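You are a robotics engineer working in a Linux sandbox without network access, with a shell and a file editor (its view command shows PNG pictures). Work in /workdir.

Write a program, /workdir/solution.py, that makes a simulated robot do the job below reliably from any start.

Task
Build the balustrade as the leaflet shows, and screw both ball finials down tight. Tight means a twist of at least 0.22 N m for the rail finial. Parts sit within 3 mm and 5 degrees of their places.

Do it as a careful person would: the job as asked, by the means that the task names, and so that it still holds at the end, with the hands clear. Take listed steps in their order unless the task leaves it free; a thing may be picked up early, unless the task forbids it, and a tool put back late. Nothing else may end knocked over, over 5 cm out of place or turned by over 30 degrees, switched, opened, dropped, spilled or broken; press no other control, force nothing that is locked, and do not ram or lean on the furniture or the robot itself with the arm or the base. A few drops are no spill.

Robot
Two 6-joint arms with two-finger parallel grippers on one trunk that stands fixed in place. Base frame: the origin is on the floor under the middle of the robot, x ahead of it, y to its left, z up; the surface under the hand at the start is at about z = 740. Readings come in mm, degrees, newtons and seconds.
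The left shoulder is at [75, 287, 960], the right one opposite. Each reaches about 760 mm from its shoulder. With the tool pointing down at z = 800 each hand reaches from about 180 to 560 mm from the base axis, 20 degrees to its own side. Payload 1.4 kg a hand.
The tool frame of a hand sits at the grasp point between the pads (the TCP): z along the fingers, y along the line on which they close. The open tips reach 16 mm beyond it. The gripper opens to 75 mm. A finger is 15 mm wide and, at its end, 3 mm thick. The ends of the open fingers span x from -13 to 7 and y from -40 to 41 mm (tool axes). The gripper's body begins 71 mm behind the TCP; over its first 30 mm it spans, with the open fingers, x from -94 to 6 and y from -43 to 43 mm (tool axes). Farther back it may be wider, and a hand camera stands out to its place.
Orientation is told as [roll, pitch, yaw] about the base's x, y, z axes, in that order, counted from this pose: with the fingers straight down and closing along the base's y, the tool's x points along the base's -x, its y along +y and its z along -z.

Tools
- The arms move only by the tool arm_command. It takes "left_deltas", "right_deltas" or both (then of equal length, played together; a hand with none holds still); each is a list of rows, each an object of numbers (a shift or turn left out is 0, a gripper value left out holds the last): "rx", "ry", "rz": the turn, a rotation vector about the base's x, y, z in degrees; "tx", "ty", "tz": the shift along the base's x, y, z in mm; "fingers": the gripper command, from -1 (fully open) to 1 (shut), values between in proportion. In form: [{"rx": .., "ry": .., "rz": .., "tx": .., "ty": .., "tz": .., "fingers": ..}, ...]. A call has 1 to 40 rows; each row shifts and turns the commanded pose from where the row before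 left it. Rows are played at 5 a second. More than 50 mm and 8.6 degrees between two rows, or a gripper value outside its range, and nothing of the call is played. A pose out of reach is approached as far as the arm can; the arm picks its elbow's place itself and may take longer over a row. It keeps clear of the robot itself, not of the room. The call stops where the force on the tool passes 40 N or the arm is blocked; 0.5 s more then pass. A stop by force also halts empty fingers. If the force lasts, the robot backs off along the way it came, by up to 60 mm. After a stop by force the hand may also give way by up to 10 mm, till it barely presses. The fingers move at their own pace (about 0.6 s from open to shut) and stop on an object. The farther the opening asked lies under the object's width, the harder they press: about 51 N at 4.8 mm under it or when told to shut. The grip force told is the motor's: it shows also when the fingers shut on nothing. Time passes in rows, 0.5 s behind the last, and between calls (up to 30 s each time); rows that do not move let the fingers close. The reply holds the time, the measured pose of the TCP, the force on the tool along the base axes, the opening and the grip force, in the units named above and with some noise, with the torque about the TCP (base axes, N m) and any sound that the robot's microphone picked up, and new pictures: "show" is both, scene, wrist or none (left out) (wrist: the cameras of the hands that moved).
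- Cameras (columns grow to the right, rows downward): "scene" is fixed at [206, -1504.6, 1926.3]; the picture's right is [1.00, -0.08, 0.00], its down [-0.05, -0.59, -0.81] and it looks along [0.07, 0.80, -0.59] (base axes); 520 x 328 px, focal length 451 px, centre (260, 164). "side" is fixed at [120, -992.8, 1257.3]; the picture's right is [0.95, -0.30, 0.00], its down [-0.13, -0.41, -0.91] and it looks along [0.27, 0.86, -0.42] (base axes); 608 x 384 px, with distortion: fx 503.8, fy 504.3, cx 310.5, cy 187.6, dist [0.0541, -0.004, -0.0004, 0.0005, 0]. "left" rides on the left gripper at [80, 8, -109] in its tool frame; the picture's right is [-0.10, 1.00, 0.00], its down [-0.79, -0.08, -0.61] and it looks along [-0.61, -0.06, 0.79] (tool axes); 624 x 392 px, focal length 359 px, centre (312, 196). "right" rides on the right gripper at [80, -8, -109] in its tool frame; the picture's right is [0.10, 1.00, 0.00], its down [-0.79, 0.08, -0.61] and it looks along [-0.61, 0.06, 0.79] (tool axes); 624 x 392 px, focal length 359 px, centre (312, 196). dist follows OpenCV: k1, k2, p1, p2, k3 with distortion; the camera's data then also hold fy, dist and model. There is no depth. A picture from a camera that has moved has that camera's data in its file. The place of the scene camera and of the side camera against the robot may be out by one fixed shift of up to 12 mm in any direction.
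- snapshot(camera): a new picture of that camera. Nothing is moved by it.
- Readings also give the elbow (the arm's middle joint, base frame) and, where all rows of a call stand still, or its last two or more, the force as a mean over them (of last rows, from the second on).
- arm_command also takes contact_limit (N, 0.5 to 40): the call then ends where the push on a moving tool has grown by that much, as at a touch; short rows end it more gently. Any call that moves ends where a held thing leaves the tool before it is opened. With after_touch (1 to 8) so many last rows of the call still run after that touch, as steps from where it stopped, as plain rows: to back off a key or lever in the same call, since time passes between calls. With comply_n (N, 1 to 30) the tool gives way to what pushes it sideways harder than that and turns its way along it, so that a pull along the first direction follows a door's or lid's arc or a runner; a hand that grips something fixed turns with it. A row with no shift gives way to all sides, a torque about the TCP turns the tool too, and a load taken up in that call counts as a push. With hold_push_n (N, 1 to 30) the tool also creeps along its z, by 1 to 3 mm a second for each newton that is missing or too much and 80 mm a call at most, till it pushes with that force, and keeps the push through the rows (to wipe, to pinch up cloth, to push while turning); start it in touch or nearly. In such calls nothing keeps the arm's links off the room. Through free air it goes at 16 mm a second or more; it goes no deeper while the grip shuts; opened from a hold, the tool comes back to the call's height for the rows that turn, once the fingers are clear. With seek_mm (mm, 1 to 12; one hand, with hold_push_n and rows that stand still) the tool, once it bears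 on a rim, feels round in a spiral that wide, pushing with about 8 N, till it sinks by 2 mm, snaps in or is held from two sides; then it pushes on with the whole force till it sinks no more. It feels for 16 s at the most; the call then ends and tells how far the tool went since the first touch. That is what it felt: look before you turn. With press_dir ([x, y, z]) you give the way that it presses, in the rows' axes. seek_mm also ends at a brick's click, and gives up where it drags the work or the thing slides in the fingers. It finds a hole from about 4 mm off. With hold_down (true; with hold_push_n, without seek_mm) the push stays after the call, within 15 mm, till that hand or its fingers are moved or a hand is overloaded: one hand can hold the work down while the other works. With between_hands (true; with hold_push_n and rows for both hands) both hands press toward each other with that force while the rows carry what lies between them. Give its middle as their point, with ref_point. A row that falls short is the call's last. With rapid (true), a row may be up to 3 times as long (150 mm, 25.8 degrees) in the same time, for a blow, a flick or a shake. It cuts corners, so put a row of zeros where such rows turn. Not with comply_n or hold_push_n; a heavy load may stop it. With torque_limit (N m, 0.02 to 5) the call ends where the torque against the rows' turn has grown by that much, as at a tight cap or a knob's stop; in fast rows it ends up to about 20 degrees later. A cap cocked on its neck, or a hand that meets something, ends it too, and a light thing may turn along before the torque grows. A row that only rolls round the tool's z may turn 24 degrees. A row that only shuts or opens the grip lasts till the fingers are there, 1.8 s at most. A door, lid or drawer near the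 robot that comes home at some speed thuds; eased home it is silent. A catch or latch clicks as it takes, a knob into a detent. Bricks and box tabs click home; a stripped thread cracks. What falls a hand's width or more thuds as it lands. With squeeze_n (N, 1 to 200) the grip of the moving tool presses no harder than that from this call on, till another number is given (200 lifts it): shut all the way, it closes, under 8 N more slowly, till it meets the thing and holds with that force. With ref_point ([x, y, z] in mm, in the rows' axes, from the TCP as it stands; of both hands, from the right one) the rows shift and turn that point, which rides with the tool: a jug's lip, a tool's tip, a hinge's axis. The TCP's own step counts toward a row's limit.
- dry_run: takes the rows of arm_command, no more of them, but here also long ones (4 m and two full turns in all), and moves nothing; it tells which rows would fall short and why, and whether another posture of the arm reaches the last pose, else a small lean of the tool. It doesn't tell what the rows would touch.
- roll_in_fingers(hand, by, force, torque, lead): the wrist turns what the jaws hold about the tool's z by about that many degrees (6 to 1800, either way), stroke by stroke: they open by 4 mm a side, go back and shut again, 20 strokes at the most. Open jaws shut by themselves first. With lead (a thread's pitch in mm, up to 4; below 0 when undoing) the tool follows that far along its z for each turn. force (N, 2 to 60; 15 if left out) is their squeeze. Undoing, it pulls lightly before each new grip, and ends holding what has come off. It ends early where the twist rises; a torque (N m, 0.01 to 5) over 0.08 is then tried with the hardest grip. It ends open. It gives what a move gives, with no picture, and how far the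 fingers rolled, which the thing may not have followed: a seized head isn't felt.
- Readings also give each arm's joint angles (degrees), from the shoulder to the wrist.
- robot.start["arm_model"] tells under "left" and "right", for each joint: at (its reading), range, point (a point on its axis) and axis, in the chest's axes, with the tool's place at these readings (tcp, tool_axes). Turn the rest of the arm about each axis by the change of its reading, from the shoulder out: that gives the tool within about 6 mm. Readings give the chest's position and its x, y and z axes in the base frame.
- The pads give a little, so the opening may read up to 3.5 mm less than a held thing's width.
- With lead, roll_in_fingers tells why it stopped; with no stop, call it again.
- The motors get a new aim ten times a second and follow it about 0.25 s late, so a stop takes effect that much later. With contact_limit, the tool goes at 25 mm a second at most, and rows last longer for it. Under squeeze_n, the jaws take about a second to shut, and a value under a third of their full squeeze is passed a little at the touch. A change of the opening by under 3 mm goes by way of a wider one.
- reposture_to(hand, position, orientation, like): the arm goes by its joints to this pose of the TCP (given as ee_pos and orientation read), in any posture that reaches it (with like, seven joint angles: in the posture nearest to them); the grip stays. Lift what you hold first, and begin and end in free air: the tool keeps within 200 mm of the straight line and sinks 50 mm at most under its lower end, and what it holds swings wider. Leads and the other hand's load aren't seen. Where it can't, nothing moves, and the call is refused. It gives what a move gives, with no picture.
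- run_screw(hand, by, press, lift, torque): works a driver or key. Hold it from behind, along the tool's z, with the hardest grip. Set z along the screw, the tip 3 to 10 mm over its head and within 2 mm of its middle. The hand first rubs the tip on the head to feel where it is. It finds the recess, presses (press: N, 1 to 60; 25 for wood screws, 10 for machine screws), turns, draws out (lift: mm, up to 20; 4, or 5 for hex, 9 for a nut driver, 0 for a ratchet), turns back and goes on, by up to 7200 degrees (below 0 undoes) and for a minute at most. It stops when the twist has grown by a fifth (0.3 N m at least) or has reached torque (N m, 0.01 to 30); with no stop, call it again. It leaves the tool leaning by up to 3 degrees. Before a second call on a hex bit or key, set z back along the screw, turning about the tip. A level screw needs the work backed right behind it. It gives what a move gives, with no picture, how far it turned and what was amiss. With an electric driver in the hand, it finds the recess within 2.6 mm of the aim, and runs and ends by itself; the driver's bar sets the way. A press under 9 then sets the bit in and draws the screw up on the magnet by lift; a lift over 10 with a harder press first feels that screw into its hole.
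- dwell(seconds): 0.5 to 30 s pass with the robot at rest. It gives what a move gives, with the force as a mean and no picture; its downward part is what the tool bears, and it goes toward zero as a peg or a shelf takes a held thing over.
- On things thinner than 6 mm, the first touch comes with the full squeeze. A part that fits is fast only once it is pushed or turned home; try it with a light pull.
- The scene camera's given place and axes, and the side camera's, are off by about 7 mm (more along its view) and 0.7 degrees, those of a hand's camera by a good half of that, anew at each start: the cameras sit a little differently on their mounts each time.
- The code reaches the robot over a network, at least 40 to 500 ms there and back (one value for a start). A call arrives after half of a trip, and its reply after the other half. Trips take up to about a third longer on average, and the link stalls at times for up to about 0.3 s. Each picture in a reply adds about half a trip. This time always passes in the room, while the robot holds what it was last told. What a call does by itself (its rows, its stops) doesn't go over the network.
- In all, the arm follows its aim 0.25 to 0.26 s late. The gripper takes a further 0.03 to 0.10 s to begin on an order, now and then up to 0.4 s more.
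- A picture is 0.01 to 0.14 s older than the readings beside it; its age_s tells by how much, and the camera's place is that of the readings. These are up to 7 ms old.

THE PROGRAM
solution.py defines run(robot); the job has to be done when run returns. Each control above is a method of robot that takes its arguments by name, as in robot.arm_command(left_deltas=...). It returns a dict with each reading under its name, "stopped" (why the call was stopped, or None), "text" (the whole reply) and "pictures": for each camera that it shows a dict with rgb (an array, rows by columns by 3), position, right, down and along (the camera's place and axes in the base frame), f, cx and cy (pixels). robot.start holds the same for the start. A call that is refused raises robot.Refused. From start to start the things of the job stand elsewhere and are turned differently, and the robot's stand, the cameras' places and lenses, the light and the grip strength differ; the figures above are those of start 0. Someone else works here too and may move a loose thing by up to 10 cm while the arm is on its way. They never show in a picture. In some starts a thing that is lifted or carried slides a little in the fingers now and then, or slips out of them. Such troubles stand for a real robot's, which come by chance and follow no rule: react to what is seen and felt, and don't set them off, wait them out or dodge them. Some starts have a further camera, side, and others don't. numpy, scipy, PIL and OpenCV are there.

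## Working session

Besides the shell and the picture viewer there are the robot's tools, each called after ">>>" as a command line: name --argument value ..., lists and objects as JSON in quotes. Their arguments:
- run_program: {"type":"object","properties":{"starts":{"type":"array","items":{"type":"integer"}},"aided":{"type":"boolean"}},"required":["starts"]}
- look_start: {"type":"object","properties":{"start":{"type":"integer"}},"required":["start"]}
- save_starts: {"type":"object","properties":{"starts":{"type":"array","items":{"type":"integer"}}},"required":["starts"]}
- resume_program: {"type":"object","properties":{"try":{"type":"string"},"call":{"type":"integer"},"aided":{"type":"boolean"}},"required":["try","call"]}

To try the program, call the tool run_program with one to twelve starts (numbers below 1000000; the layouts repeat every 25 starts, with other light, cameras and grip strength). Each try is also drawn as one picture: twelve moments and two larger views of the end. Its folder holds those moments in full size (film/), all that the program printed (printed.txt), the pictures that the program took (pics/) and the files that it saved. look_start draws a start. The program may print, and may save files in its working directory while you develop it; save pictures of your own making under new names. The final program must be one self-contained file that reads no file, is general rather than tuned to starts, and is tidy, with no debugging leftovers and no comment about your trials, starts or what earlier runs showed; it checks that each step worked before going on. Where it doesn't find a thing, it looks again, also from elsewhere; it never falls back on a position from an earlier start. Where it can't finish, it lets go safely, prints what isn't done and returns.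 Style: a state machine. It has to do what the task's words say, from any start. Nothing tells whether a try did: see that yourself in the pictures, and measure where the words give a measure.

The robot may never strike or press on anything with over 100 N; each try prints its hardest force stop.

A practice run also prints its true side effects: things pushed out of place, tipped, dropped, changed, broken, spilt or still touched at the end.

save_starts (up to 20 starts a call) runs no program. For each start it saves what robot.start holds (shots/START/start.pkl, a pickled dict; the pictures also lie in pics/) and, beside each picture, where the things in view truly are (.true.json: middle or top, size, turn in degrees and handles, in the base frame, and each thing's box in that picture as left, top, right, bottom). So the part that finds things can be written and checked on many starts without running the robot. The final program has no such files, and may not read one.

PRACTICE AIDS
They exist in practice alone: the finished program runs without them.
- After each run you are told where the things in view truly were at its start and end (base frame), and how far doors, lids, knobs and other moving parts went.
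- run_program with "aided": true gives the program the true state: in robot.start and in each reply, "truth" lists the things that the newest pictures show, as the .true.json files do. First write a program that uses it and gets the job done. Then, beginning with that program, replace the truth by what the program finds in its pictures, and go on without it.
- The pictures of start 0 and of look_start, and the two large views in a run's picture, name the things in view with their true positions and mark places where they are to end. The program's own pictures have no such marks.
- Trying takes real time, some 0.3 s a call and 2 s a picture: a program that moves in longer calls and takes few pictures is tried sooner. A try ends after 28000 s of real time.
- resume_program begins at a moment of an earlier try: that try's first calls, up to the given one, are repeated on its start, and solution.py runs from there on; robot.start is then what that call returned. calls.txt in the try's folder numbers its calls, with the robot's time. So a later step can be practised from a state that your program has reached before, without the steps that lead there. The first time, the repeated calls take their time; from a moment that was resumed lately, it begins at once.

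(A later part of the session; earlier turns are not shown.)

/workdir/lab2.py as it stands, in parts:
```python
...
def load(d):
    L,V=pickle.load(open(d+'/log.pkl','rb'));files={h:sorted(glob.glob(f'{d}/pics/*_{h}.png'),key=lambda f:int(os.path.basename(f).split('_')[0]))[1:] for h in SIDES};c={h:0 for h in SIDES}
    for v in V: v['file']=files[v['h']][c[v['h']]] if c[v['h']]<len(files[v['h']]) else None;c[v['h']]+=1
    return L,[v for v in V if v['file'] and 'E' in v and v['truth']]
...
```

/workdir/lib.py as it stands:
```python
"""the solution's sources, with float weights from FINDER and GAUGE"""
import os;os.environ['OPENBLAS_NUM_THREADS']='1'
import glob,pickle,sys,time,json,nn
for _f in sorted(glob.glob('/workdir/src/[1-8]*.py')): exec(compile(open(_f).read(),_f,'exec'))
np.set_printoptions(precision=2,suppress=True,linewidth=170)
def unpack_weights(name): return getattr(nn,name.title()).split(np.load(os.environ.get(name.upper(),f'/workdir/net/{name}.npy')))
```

```bash
cd /workdir && sleep 20; ln -sf f3.npy net/finder.npy; ln -sf g3.npy net/gauge.npy; ls lab/016*.ix | wc -l; time python3 ev2.py lab/016*.ix; cat nn.py
```

```text
12
helped  bead     n    4 found 1.00  off 1.9 p90 2.0  dist% +0.3 sd 1.0 blur 0.5
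helped  collar   n   22 found 0.45  off 1.7 p90 3.7  dist% +1.5 sd 5.0 blur 0.7
helped  cover    n    1 found 1.00  off 1.7 p90 1.7  dist% -3.2 sd 0.0 blur 1.2
helped  cup      n   15 found 0.80  off 1.8 p90 3.1  dist% +1.8 sd 5.8 blur 1.0
helped  eye      n   18 found 0.72  off 1.7 p90 2.7  dist% -2.4 sd 7.5 blur 0.6
helped  finial   n   18 found 0.50  off 2.3 p90 3.3  dist% +5.3 sd 7.9 blur 0.9
helped  sleeve   n    4 found 1.00  off 1.0 p90 2.2  dist% +2.3 sd 6.7 blur 1.0
helped  tip      n   38 found 0.76  off 1.2 p90 2.0  dist% +5.4 sd 8.7 blur 0.7
helped  urn      n   10 found 1.00  off 2.2 p90 3.5  dist% +2.0 sd 6.2 blur 1.1
own     bead     n    4 found 1.00  off 0.7 p90 1.2  dist% +1.2 sd 0.8 blur 0.4
own     collar   n   22 found 1.00  off 1.1 p90 1.6  dist% -0.5 sd 3.1 blur 0.7
own     cover    n    2 found 1.00  off 1.0 p90 1.1  dist% -1.0 sd 1.2 blur 0.5
own     cup      n   16 found 0.62  off 0.7 p90 1.4  dist% -0.8 sd 3.6 blur 0.7
own     eye      n    7 found 1.00  off 1.7 p90 2.7  dist% -0.8 sd 2.4 blur 0.7
own     finial   n   18 found 0.89  off 1.4 p90 3.0  dist% +1.5 sd 4.2 blur 0.9
own     sleeve   n    6 found 1.00  off 0.7 p90 0.9  dist% +9.3 sd 14.8 blur 0.7
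own     tip      n   32 found 1.00  off 1.2 p90 2.0  dist% +3.0 sd 5.8 blur 0.5
own     urn      n   10 found 1.00  off 1.0 p90 1.4  dist% +1.7 sd 2.2 blur 0.7
seated  bead     n    9 found 0.89  off 0.5 p90 0.7  dist% -0.6 sd 1.5 blur 0.4
seated  collar   n   64 found 0.78  off 0.9 p90 1.8  dist% -0.7 sd 3.1 blur 0.7
seated  cup      n   19 found 1.00  off 0.6 p90 1.8  dist% -1.7 sd 5.4 blur 0.6
seated  eye      n  115 found 0.89  off 0.9 p90 1.9  dist% +3.6 sd 8.7 blur 0.7
seated  finial   n   11 found 1.00  off 0.8 p90 1.4  dist% -0.2 sd 2.9 blur 0.7
seated  sleeve   n   16 found 0.94  off 0.6 p90 2.5  dist% -0.9 sd 4.5 blur 1.0
seated  tip      n  228 found 0.89  off 0.5 p90 1.2  dist% +1.8 sd 8.1 blur 0.4
seated  urn      n   15 found 0.93  off 1.5 p90 4.7  dist% +3.3 sd 11.5 blur 1.2
still   eye      n  110 found 0.89  off 0.6 p90 1.2  dist% +0.1 sd 3.1 blur 0.5
still   hole     n  172 found 0.97  off 0.3 p90 0.7  dist% -0.2 sd 4.7 blur 0.3
still   part     n  408 found 0.92  off 0.5 p90 1.8  dist% +1.0 sd 4.2 blur 0.5
still   shoulder n  299 found 0.98  off 0.5 p90 1.6  dist% +2.5 sd 8.9 blur 0.5
still   stud     n  449 found 0.90  off 0.4 p90 1.3  dist% +2.0 sd 7.9 blur 0.4
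still   tip      n  240 found 0.95  off 0.3 p90 1.0  dist% +2.1 sd 5.0 blur 0.3
947 false {'shoulder': 17, 'urn': 13, 'eye': 32, 'stud': 34, 'cup': 21, 'tip': 57, 'cover': 9, 'hole': 14, 'sleeve': 6, 'bead': 14, 'collar': 12, 'finial': 20}
"""numpy nets with their gradients, losses and data: a finder on whole pictures, a gauge on crops"""
import os;os.environ['OPENBLAS_NUM_THREADS']='1'
import numpy as np,cv2,pickle,glob,time,sys
from scipy.linalg.blas import sgemm
cv2.setNumThreads(1)
CL='other table board rest holder leaflet base beam shaft cover sleeve cup bead urn collar finial tip stud shoulder hole eye'.split();NC=len(CL);F=359.4;C=np.array([311.5,195.5]);f4=np.float32
SPAN=np.array([0]*9+[26,25,24,21,31,19,24,15,14,20,14,21.])
def s2d(x,n=2): b,h,w,c=x.shape;return x.reshape(b,h//n,n,w//n,n,c).swapaxes(2,3).reshape(b,h//n,w//n,n*n*c)
def d2s(x,n=2): b,h,w,c=x.shape;return x.reshape(b,h,w,n,n,c//n//n).swapaxes(2,3).reshape(b,n*h,n*w,-1)
def pad(x,d,relu=False):
    b,h,w,c=x.shape;X=np.zeros((b*(h+d)+2*d+2,w+d,c),f4);V=X[d+1:-d-1].reshape(b,h+d,w+d,c)[:,:h,:w]
    if relu: np.maximum(x,0,out=V)
    else: V[:]=x
    return X
def acc(W,X,offs,M,Y):
    ch=max(64,10**6//(W.shape[1]*W.shape[2])//16*16)
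    for s in range(0,M,ch):
        e=min(M,s+ch);y=Y[s:e].T
        for k,o in enumerate(offs): sgemm(1,W[k].T,X[o+s:o+e].T,1,y,overwrite_c=1)
class Net:
    @classmethod
    def size(c): return sum(int(np.prod(s))+s[2] for s in c.SH.values())
    @classmethod
    def split(c,v):
        o={};i=0
        for k,s in c.SH.items(): n=int(np.prod(s));o[k]=(v[i:i+n].reshape(s),v[i+n:i+n+s[2]]);i+=n+s[2]
        return o
    @classmethod
    def init(c,v):
        r=np.random.default_rng(0)
        for k,(w,b) in c.split(v).items(): w[:]=r.normal(size=w.shape)*np.sqrt(2/w.shape[0]/w.shape[1])*(.2 if k[1:]=='2' or k=='out' else .6 if k[:2] in('up','sk') else 1);b[:]=0
    def __init__(s,v): s.P=s.split(v);s.S={};s.g=np.zeros(len(v),f4);s.G=s.split(s.g)
    def refresh(s): s.T={k:np.ascontiguousarray(w.transpose(0,2,1)) for k,(w,b) in s.P.items()}
    def conv(s,k,x,d=1,relu=True):
        W,b=s.P[k];n,h,w,c=x.shape
        if len(W)==1: X=np.maximum(x,0) if relu else np.ascontiguousarray(x);offs=[0];d=0
        else: X=pad(x,d,relu);offs=[(d+1+i*d)*(w+d)+j*d for i in(-1,0,1) for j in(-1,0,1)]
        M=n*(h+d)*(w+d);Y=np.empty((M,len(b)),f4);Y[:]=b;acc(W,X.reshape(-1,c),offs,M,Y);s.S[k]=X,offs,d,relu;return Y.reshape(n,h+d,w+d,-1)[:,:h,:w]
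    def back(s,k,g,need=True):
        X,offs,d,relu=s.S[k];GW,Gb=s.G[k];n,h,w,co=g.shape;c=X.shape[-1];M=n*(h+d)*(w+d);Gp=(pad(g,d) if d else np.ascontiguousarray(g)).reshape(-1,co);o0=offs[len(offs)//2];Xf=X.reshape(-1,c)
        Gb+=np.ones(M,f4)@Gp[o0:o0+M];ch=max(64,10**6//(c*co)//16*16)
        for a in range(0,M,ch):
            e=min(M,a+ch);y=Gp[o0+a:o0+e].T
            for i,o in enumerate(offs): sgemm(1,y,Xf[o+a:o+e].T,1,GW[i].T,trans_b=1,overwrite_c=1)
        if not need: return
        D=np.zeros((M,c),f4);acc(s.T[k],Gp,offs[::-1],M,D)
        if relu: D*=Xf[o0:o0+M]>0
        return D.reshape(n,h+d,w+d,c)[:,:h,:w]
    def res(s,k,x,d=1): return x+s.conv(k+'2',s.conv(k+'1',x,d),d)
    def bres(s,k,g): return g+s.back(k+'1',s.back(k+'2',g))
def encode(L,n=4):
    y=cv2.transform(L,np.full((1,3),1/3));c=cv2.transform(cv2.resize(L,None,fx=.5,fy=.5,interpolation=cv2.INTER_AREA),np.array([[2.5,0,-2.5,-.8],[-3,6,-3,0]]))
    y=s2d(y[None,...,None],n);m=y@np.full((n*n,1),1/n/n,f4)
    return np.concatenate([3*y-2.3*m,s2d(c[None],n//2)],3)
def spoil(im,r):
    if r.random()<.25: im=cv2.GaussianBlur(im,(5,5),r.uniform(.3,.9))
    elif r.random()<.15: im=cv2.addWeighted(im,1.4,cv2.GaussianBlur(im,(5,5),1),-.4,0)
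    gain=np.exp(r.normal(0,.15)+r.normal(0,.035,3));lut=np.log(np.minimum(110*(np.arange(256)[:,None]/110)**np.exp(r.normal(0,.06))*gain,255)+12)-4.5
    if r.random()<.2: k=r.integers(10**5);im=cv2.scaleAdd(NOISE[k:k+im.size].reshape(im.shape),r.uniform(1,3.5),im.astype(f4)).clip(0,255).astype('B')
    return cv2.LUT(im,lut.astype(f4)[None])
NOISE=np.random.default_rng(0).standard_normal(4*10**5,f4)
IJ=[0,1,2,0,0,1],[0,1,2,1,2,2]
def boosts(f):
    b=[v for k,v in eval(os.environ.get('BOOST','{}')).items() if k in f];return float(np.prod(b))
def odd(t,up): return t[0]<17 and abs(t[4:7]@up-(1 if t[0]<16 else np.sign(t[4:7]@up)))>.03
class Data:
    def __init__(s,files):
        s.I=[];inst=[];w=[]
        for f in files:
            fd=os.open(f[:-2]+'bin',os.O_RDONLY);bo=boosts(f)
            for e in pickle.load(open(f,'rb')):
                e['fd']=fd;e['boost']=bo;T=e['T'];n=len(s.I);s.I.append(e)
                for k in np.flatnonzero(e['area']>4):
                    inst.append((n,k));w.append(bo*min(e['area'][k],400)**.5*(2.5 if odd(T[k],e['up']) else 1)*(1.5 if T[k,0] in(17,19,20) else 1)*(e['focus'][k] if 'focus' in e else 1))
        s.inst=np.array(inst);s.cw=np.cumsum(w)/np.sum(w);b=[e['boost'] for e in s.I];s.pw=np.cumsum(b)/np.sum(b)
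    def read(s,e):
        b=np.frombuffer(os.pread(e['fd'],e['n'][0]+e['n'][1],e['at']),'B');return cv2.imdecode(b[:e['n'][0]],cv2.IMREAD_COLOR_RGB),cv2.imdecode(b[e['n'][0]:],0)
    def crop(s,r,n):
        if r.random()<.7:
            i,k=s.inst[np.searchsorted(s.cw,r.random())];e=s.I[i];u=np.clip(e['T'][k,1:3]/max(e['T'][k,3],1)*F,-C+30,C-30)
        else: e=s.I[np.searchsorted(s.pw,r.random())];u=r.uniform(-1,1,2)*(C-60)
        im,ids=s.read(e);sc=np.exp(np.clip(r.normal(0,.13),-.3,.3));a=r.uniform(-np.pi,np.pi) if r.random()<.1 else r.normal(0,.25)
        Q=np.array([[np.cos(a),-np.sin(a)],[np.sin(a),np.cos(a)]])*[r.choice([-1,1]),1];s0=2*u/(1+np.sqrt(1+u@u/F**2))+r.uniform(-.3,.3,2)*n/sc;s0=np.clip(s0,-np.array([295,210])+n/2,np.array([295,210])-n/2)
        def src(g):
            A=(Q/sc).astype(f4);x=g[None]*A[0,0]+(g*A[1,0]+f4(s0[0]))[:,None];y=g[None]*A[0,1]+(g*A[1,1]+f4(s0[1]))[:,None];k=1/np.maximum(1-(x*x+y*y)*f4(.25/F**2),f4(.05));return x*k+f4(C[0]),y*k+f4(C[1])
        g=np.arange(n,dtype=f4)-f4((n-1)/2);im=cv2.remap(im,*src(g),cv2.INTER_LINEAR);g=g[::4]+f4(1.5);x,y=src(g);lab=cv2.remap(ids,x/2-f4(.25),y/2-f4(.25),cv2.INTER_NEAREST)
        T=e['T'].astype(float);D=np.linalg.norm(T[:,1:4],axis=1);d=T[:,1:4]/D[:,None];m=2*F/(1.0001+d[:,2])
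        Y=np.c_[T[:,0],(d[:,:2]*m[:,None]-s0)@Q.T*sc,np.log(m*sc/D*SPAN[T[:,0].astype(int)]/24),e['area']*sc*sc/4]
        return encode(spoil(im,r)),lab,Y.astype(f4),g,e.get('loose',0.)
# the finder's classes: other table board rest holder leaflet frame part tip stud shoulder hole eye
MERGE=np.array([0,1,2,3,4,5,6,6,6]+[7]*7+[8,9,10,11,12,13]);NF=13;SET=np.zeros((2,14,NF),f4)
for k in range(NF): SET[:,k,k]=1;SET[1,k,0]=1 if k<6 else .5
SET[:,NF,:6]=1
class Finder(Net):
    SH={'stem':(9,24,32),'a1':(9,32,32),'a2':(9,32,32),'down1':(1,128,48),'b1':(9,48,48),'b2':(9,48,48),'down2':(1,192,48),'c1':(9,48,48),'c2':(9,48,48),'d1':(9,48,48),'d2':(9,48,48),
     'up2':(1,48,192),'e1':(9,48,48),'e2':(9,48,48),'up1':(1,48,128),'f1':(9,32,32),'f2':(9,32,32),'out':(1,32,16)}
    def forward(s,x):
        a=s.res('a',s.conv('stem',x,relu=False));b=s.res('b',s.conv('down1',s2d(a),relu=False));c=s.res('d',s.res('c',s.conv('down2',s2d(b),relu=False)),2)
        e=s.res('e',b+d2s(s.conv('up2',c,relu=False)));return s.conv('out',s.res('f',a+d2s(s.conv('up1',e,relu=False))),relu=False)
    def backward(s,g):
        f=s.bres('f',s.back('out',g));e=s.bres('e',s.back('up1',s2d(f)));c=s.bres('c',s.bres('d',s.back('up2',s2d(e))))
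        b=s.bres('b',e+d2s(s.back('down2',c)));s.back('stem',s.bres('a',f+d2s(s.back('down1',b))),False)
    data=staticmethod(lambda names:Data([n+'.ix' for n in names]))
    def batch(s,D,r,t,st):
        px=0
        while px<(12+12*t)*176**2:
            n=int(r.choice([144,176,256],p=[.55,.33,.12]));px+=n*n;X,lab,Y,g,loose=D.crop(r,n);o=s.forward(X).reshape(-1,16);w=n//4
            lab=lab.ravel();maybe=lab>>7;k=(lab&127).astype(int);I=np.flatnonzero(k>=32);y=Y[k[I]-32];k[I]=y[:,0];k=MERGE[k]
            z=o[:,:NF];p=np.exp(z-z.max(1,keepdims=True));p/=(p@np.ones(NF,f4))[:,None];S=SET[maybe,k]
            if loose: S[(k<6)|(k==NF),7]=loose
            q=(p+1e-9)*S;u=q@np.ones(NF,f4);q/=u[:,None];wc=np.where(k==6,f4(1.5),f4(1));size=np.maximum(np.maximum(y[:,-1],np.bincount(lab[I]&127,minlength=128)[lab[I]&127]),6);wc[I]=np.clip(25/size**.5,1.2,5)
            G=np.zeros_like(o);G[:,:NF]=(p-q)*(wc*f4(.008))[:,None];st['ce']+=-(np.log(u)*wc).sum(),w*w
            if len(I):
                v=o[I,NF:];wr=np.where(maybe[I],q[I,k[I]],1)*.25/size**.8;R=24*np.exp(y[:,3:4]);e=(16*v[:,:2]+np.c_[g[I%w],g[I//w]]-y[:,1:3])/R;m=np.sqrt((e*e).sum(1,keepdims=True)+.01)
                G[I,NF:]=np.c_[2.5*e/m*np.sqrt(16/R),1.2*np.clip((v[:,2]-y[:,3])/.15,-1,1)]*wr[:,None];wr=wr*(maybe[I]==0);W=wr.sum()
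                st['off']+=wr@np.linalg.norm(e,axis=1),W;st['scale']+=wr@abs(v[:,2]-y[:,3]),W;st['hit']+=wr@(p[I].argmax(1)==k[I]),W
            s.backward(G.reshape(1,w,w,16))
# the gauge: patches of 112 px in which the thing's span is 25.5 px; crops of 48 px in which it is 17 px
PATCH=np.dtype([('kind','i1'),('axis','f4',3),('weight','f4'),('often','f4'),('doubt','f4'),('size','f4'),('at','i8'),('n','i4'),('pic','i4'),('row','i2')])
class Patches:
    def __init__(s,names):
        P=[np.load(n+'.px.npy') for n in names];s.fd=np.concatenate([np.full(len(p),os.open(n+'.pb',os.O_RDONLY)) for n,p in zip(names,P)]);w=np.concatenate([p['often']*boosts(n) for n,p in zip(names,P)]).astype(float);s.I=np.concatenate(P)
        k=s.I['kind'];tot=np.bincount(k,w);w/=np.sqrt(tot[k]);w[k==0]*=.2*w[k>0].sum()/w[k==0].sum();s.cw=np.cumsum(w)/w.sum()
    def read(s,i): return cv2.imdecode(np.frombuffer(os.pread(s.fd[i],s.I['n'][i],s.I['at'][i]),'B'),cv2.IMREAD_COLOR_RGB)
    def crops(s,r,n):
        I=np.searchsorted(s.cw,r.random(n));P=s.I[I];far=r.random(n)<.4;off=r.normal(size=(n,2))*np.where(far,.24,.06)[:,None];ls=np.clip(r.normal(size=n)*np.where(far,.2,.05),-.4,.5);X=[]
        a=np.where(r.random(n)<.3,r.uniform(-np.pi,np.pi,n),r.normal(0,.12,n));Q=np.stack([np.cos(a),-np.sin(a),np.sin(a),np.cos(a)],1).reshape(n,2,2);Q[:,:,0]*=r.choice([-1,1],n)[:,None]
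        for i,q,o,l in zip(I,Q,off,ls):
            A=q.T*1.5*np.exp(-l);im=cv2.warpAffine(s.read(i),np.c_[A,55.5-A@(23.5+17*o)],(48,48),flags=cv2.WARP_INVERSE_MAP|cv2.INTER_LINEAR,borderMode=cv2.BORDER_REFLECT)
            if r.random()<.12:
                c=r.normal(size=2);c=23.5+c/np.linalg.norm(c)*r.uniform(8,26);d=c-23.5;d=d/np.linalg.norm(d)*60;t=d[::-1]*[1,-1];cv2.fillConvexPoly(im,(8*np.array([c,c+d*r.uniform(0,1)+t,c+d*2,c+d*r.uniform(0,1)-t])).astype('i'),(r.uniform(15,55)*np.array([1.08,1,.92])*(r.random()<.75)).tolist(),cv2.LINE_AA,3)
            X.append(spoil(im,r))
        v=P['axis'].copy();v[:,:2]=(Q@v[:,:2,None])[...,0];return encode(np.vstack(X),2).reshape(n,24,24,6),P,off,ls,v
class Gauge(Net):
    SH={'stem':(9,6,32),'a':(9,32,32),'down1':(1,128,48),'b1':(9,48,48),'b2':(9,48,48),'down2':(1,192,64),'c1':(9,64,64),'c2':(9,64,64),'down3':(1,256,48),'gather':(1,432,128),'d1':(1,128,128),'d2':(1,128,128),'out':(1,128,32)}
    def forward(s,x):
        b=s.res('b',s.conv('down1',s2d(s.conv('a',s.conv('stem',x,relu=False)))));c=s.res('c',s.conv('down2',s2d(b),relu=False))
        return s.conv('out',s.res('d',s.conv('gather',s2d(s.conv('down3',s2d(c)),3),relu=False)),relu=False)[:,0,0]
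    def backward(s,g):
        c=s.bres('c',d2s(s.back('down3',d2s(s.back('gather',s.bres('d',s.back('out',g[:,None,None]))),3))));b=s.bres('b',d2s(s.back('down2',c)));s.back('stem',s.back('a',d2s(s.back('down1',b))),False)
    data=Patches
    def batch(s,D,r,t,st):
        for _ in range(4+int(6*t)):
            X,P,off,ls,v=D.crops(r,16);o=s.forward(X);n=np.arange(16);k=np.maximum(P['kind']-8,0);z=o[:,:13];p=np.exp(z-z.max(1,keepdims=True));p/=p.sum(1,keepdims=True)
            S=np.zeros_like(p);S[:,0]=P['doubt'];S[n,k]=1;S[k==0,7]=P['doubt'][k==0];q=(p+1e-9)*S;u=q.sum(1);q/=u[:,None];G=np.zeros_like(o);G[:,:13]=.8*(p-.998*q-.002/13);w=(k>0)*q[n,k]*P['weight']
            e=o[:,13:15]*.2-off;m=np.sqrt((e*e).sum(1)+.012**2);sg=.05*np.exp(np.clip(o[:,15],-2,3));G[:,13:15]=e/m[:,None]*.8*np.clip(.04/sg,.1,1.5)[:,None]**.5;G[:,15]=.12*np.clip(2-m/sg*1.5,-6,2)
            G[:,16]=.35*np.clip((o[:,16]*.2-ls)/.02,-1,1);G[:,13:17]*=w[:,None];w=(k>0)*q[n,k]
            a=o[:,17:23]*.5-v[:,IJ[0]]*v[:,IJ[1]];an=np.linalg.norm(a,axis=1);G[:,17:23]=.9*a/np.hypot(an,.04)[:,None]*w[:,None]
            a=o[:,23:26]*.5-v;G[:,23:26]=.5*a/np.sqrt((a*a).sum(1,keepdims=True)+.2)*(w*np.isin(P['kind'],(10,12,14,19),invert=True))[:,None]
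            s.backward(G);w=w*(P['doubt']==0);W=w.sum();st['ce']+=-np.log(u).sum(),16;st['hit']+=w@(p.argmax(1)==k),W;st['off']+=w@np.linalg.norm(e,axis=1),W;st['scale']+=w@abs(o[:,16]*.2-ls),W;st['axis']+=w@an,W
real	1m29.994s
user	1m10.083s
sys	0m3.940s
```

```bash
cd /workdir && cat > wall.py <<'E'
import pickle,glob,sys,numpy as np
R=[(f,pickle.load(open(f,'rb'))[0]) for f in sorted(glob.glob(f'runs/{sys.argv[1]}_*/log.pkl'))];t0=min(L[0][3]['wall'] for f,L in R)
for f,L in R:
    L=[l for l in L if 'clock' in l[3]];w=np.diff([l[3]['wall'] for l in L]);c=np.diff([l[3]['clock'] for l in L]);p=np.array(['show' in l[2] for l in L[1:]])
    print(f[5:-8],'wall %d-%d'%(L[0][3]['wall']-t0,L[-1][3]['wall']-t0),'sim %d'%L[-1][3]['clock'],'fit',np.linalg.lstsq(np.c_[c,p,np.ones(len(c))],w,rcond=None)[0].round(2))
E
python3 wall.py 016; cat mk.sh; sed -n 1,200p lab2.py | cut -c1-260 | head -70
```

```text
016_start100 wall 0-1351 sim 948 fit [ 1.55  1.67 -0.66]
016_start102 wall 43-1396 sim 927 fit [ 1.7   1.85 -1.07]
016_start104 wall 1-1640 sim 1150 fit [ 1.69  1.78 -1.18]
016_start105 wall 3-1132 sim 818 fit [1.1  0.85 0.42]
016_start107 wall 2-1367 sim 968 fit [ 1.62  1.73 -0.99]
016_start108 wall 37-1239 sim 902 fit [1.15 1.1  0.19]
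016_start110 wall 47-1449 sim 927 fit [1.19 0.79 0.56]
016_start113 wall 81-1757 sim 1155 fit [ 1.62  1.76 -0.91]
016_start115 wall 33-322 sim 259 fit [ 0.99  1.39 -0.08]
016_start116 wall 73-1908 sim 1157 fit [ 1.6   1.48 -0.39]
016_start121 wall 76-1735 sim 1151 fit [ 1.65  1.77 -0.92]
016_start122 wall 90-1373 sim 904 fit [1.15 0.94 0.4 ]
#!/bin/bash
# mk.sh runs... : labels and patches
cd /workdir
for d in "$@"; do python3 lab2.py $d && HARD=1 python3 patch.py lab/$(basename $d).ix; done
"""lab2.py runs/NNN_startS ... : labels an aided run's pictures -> lab/NNN_startS.{ix,bin,pb,px.npy}, and lab/X.vw for evaluation"""
import label as LB,lib,pack
from lib import *
from scipy.optimize import least_squares
LB.Build,LB.FINGER_BALLS,LB.PALM_BALLS=Build,FINGER_BALLS,PALM_BALLS
def load(d):
    L,V=pickle.load(open(d+'/log.pkl','rb'));files={h:sorted(glob.glob(f'{d}/pics/*_{h}.png'),key=lambda f:int(os.path.basename(f).split('_')[0]))[1:] for h in SIDES};c={h:0 for h in SIDES}
    for v in V: v['file']=files[v['h']][c[v['h']]] if c[v['h']]<len(files[v['h']]) else None;c[v['h']]+=1
    return L,[v for v in V if v['file'] and 'E' in v and v['truth']]
def feats(t):
    k,p=t['kind'],t['centre']
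    if k=='base': return [(n,p+t['axes']@(o-104.5*UP)) for n,o in BASE_FEATURES]
    if k=='rail': return [('eye',p+t['axes']@[s,0,9]) for s in(-125,125)]
    if k=='rod': return [('tip',p+82*s*t['axis']) for s in(-1,1)]
    return [(k,p)]
def things_of(V,n):
    an=glob.glob(f'lab/0*_start{n%25}.fix')[0];first=pickle.load(open(an,'rb'))['things'][0];state=[dict(t) for t in first];raw=[None]*len(state);out=[]
    for v in V:
        used=set();T=v['truth'];a=int(v['h']=='right')
        hands={h:(k,*(lambda p,A:(p+A@c,A@X))(*Build(SIDES[h],v['E'][int(h=='right')]).tool(v['j'] if h==v['h'] else v['oj']))) for h,(k,c,X) in v['held'].items()}
        for _,i,m in sorted([(norm(s['centre']-t['centre']),i,m) for i,s in enumerate(state) for m,t in enumerate(T) if s['kind']==LB.KIND[t['name']]]):
            if i in used or -1-m in used: continue
            used|={i,-1-m};t=T[m];s=state[i];key=(*t['centre'],t['tilt'],t['yaw'] if s['kind'] in('base','rail') else 0)
            if raw[i]==key or (norm(first[i]['centre']-t['centre'])<1.6 and s['kind'] not in('base','rail') and 'moved' not in s): raw[i]=key;continue
            raw[i]=key;o=LB.thing(t,s['key'],{});o['moved']=1;o['tilt']=t['tilt']
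            held=[x for x in hands.values() if x[0]==o['kind'] and norm(x[1]-o['centre'])<45]
            if o['kind']=='rail' and t['tilt']>1: o['unsure']=t['tilt']
            elif o['kind'] not in('base','rail') and 1<t['tilt']<179:
                o['unsure']=t['tilt'];z=held[0][2][:,2] if held else None
                if z is not None and SHAPES[o['kind']].reversible and (z[2]>0)!=(t['tilt']<90): z=-z
                if z is not None and abs(angle_between(z,UP)-t['tilt'])<8 and norm(z[:2])>.05: o['axis']=about(2,heading(z))@about(1,t['tilt'])@UP;del o['unsure'];o['weight']=.6
            state[i]=o
        th=[dict(s) for s in state]
        for i,s in enumerate(th):
            s['held']=next((h for h,x in hands.items() if x[0]==s['kind'] and norm(x[1]-s['centre'])<45),None);s['listed']=i in used
        for h,x in hands.items():
            if x[0]=='finial' and not any(s['held']==h for s in th) and not all(s['listed'] for s in th if s['kind']=='finial'):
                i=[i for i,s in enumerate(th) if s['kind']=='finial' and not s['listed']][0];state[i]['lost']=th[i]['lost']=1
        for i,s in enumerate(th):
            if s.get('lost') and not s['listed']:
                M=[m for m in v['marks'] if m[0]=='finial' and m[5]>.4 and all(norm(m[3]-u['centre'])>25 for u in th if u['kind']=='finial' and u['listed'])]
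                s['gone']=not M
                if M: m=max(M,key=lambda m:(bool(m[1]),m[5]));s.update(centre=m[3].copy(),axis=hands[m[1]][2][:,2] if m[1] else squared_up(m[4]),weight=.15,held=m[1])
        out.append([s for s in th if not s.get('gone')])
    return out
def matches(v,c,R,th,tol):
    Fs=[(k,p,t) for t in th for k,p in feats(t)];o=[]
    for k,ray,d,b,ax,se,q in v['S']:
        r=R@ray;cand=[(norm(np.cross(p-c,r)),p,t) for kk,p,t in Fs if kk==k and abs(np.log(norm(p-c)/d))<.2 and (p-c)@r>0]
        if cand and q>.5 and (m:=min(cand,key=lambda m:m[0]))[0]<tol: o.append((ray,m[1],np.hypot(.45,b*SPANS[k])*(3 if m[2]['held'] or 'unsure' in m[2] else 1),m[2],k,ax,b))
    return o
def process(d):
    n=int(d.split('start')[1]);L,V=load(d);Fu,_=LB.static_world(None,n);TH=things_of(V,n);last=max(i for i,v in enumerate(V) if v['state']=='SURVEY');poses=[]
    for i,v in enumerate(V):
        if i<last: v['E']=V[last]['E']
        poses.append(Build(SIDES[v['h']],v['E'][int(v['h']=='right')]).camera(v['j'],v['way']))
    G=np.zeros(6);move=lambda x,c,R,o:(turn(x[3:])@(c-o)+o+x[:3],turn(x[3:])@R);O=np.array([400,0,800.])
    for tol in(12,4):
        M=[(c,R@m[0],m[1],m[2]) for v,(c,R),th in zip(V,poses,TH) for m in matches(v,*move(G,c,R,O),th,tol)];c_,r_,p_,s_=map(np.array,zip(*M))
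        G=least_squares(lambda x:(np.cross(p_-((c_-O)@turn(x[3:]).T+O+x[:3]),r_@turn(x[3:]).T)/s_[:,None]).ravel(),G,loss='soft_l1').x
    out=[];vw=[];X=[]
    for v,(c,R),th in zip(V,poses,TH):
        c,R=move(G,c,R,O);M=matches(v,c,R,th,5);x=np.zeros(6)
        if M:
            r_,p_,s_=(np.array([m[i] for m in M]) for i in range(3));x=least_squares(lambda x:np.r_[(np.cross(p_-c-x[:3],r_@(turn(x[3:])@R).T)/s_[:,None]).ravel(),x/[.6,.6,.5,.17,.17,.17]],x,loss='soft_l1').x;X.append(x)
        c,R=move(x,c,R,c);vague=[]
        for t in th:
            if 'unsure' in t:
                tl=t['unsure'];best=None
                def with_(a): return dict(t,axes=t['axes']@about(1,-tl*2*a)) if t['kind']=='rail' else dict(t,axis=about(2,a)@about(1,tl)@UP)
```

```bash
cd /workdir && ls && wc -l src/* && ls net lab | head -80 && (BOOST="{'014_':2,'015_':2,'016_':3}" PROCS=1 nohup python3 train.py Gauge net/g4.npy 35 0.003 net/g3.npy > net/g4.log 2>&1 &) ; sleep 1; echo started
```

```text
body.py
body2.py
body3.py
body4.py
body5.py
body6.py
body_data.pkl
build.py
ck.py
crop.py
dbg.py
dev.py
devrun.py
e4.py
e5.py
e6.py
ed.py
ev.py
ev2.py
fake.py
fix.py
fr.py
furn.py
held.py
kin.py
lab
lab2.py
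label.py
lg.py
lib.py
mk.sh
mont.py
net
nn.py
off.py
old
oracle.py
pack.py
patch.py
pics
prof.py
refit.py
rp.py
runs
scene.py
shots
show2.py
solution.py
src
start0
t.py
train.py
v
vw.py
wall.py
x1.py
   128 src/10_geometry.py
   149 src/20_kinematics.py
   253 src/30_arm.py
   138 src/40_parts.py
   184 src/50_eye.py
   285 src/60_chart.py
   100 src/62_floor.py
   193 src/65_scene.py
   246 src/70_planner.py
   113 src/72_towing.py
    91 src/75_lookout.py
   208 src/78_hands.py
   201 src/85_job.py
  2289 total
lab:
009_start0.an
009_start0.ba
009_start0.bin
009_start0.fix
009_start0.ix
009_start0.pb
009_start0.px.npy
010_start1.an
010_start1.ba
010_start1.bin
010_start1.fix
010_start1.ix
010_start1.pb
010_start1.px.npy
010_start10.an
010_start10.ba
010_start10.bin
010_start10.fix
010_start10.ix
010_start10.pb
010_start10.px.npy
010_start11.an
010_start11.ba
010_start11.bin
010_start11.fix
010_start11.ix
010_start11.pb
010_start11.px.npy
010_start12.an
010_start12.ba
010_start12.bin
010_start12.fix
010_start12.ix
010_start12.pb
010_start12.px.npy
010_start2.an
010_start2.ba
010_start2.bin
010_start2.fix
010_start2.ix
010_start2.pb
010_start2.px.npy
010_start3.an
010_start3.ba
010_start3.bin
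010_start3.fix
010_start3.ix
010_start3.pb
010_start3.px.npy
010_start4.an
010_start4.ba
010_start4.bin
010_start4.fix
010_start4.ix
010_start4.pb
010_start4.px.npy
010_start5.an
010_start5.ba
010_start5.bin
010_start5.fix
010_start5.ix
010_start5.pb
010_start5.px.npy
010_start6.an
010_start6.ba
010_start6.bin
010_start6.fix
010_start6.ix
010_start6.pb
010_start6.px.npy
010_start7.an
010_start7.ba
010_start7.bin
010_start7.fix
010_start7.ix
010_start7.pb
010_start7.px.npy
010_start8.an
010_start8.ba
started
```

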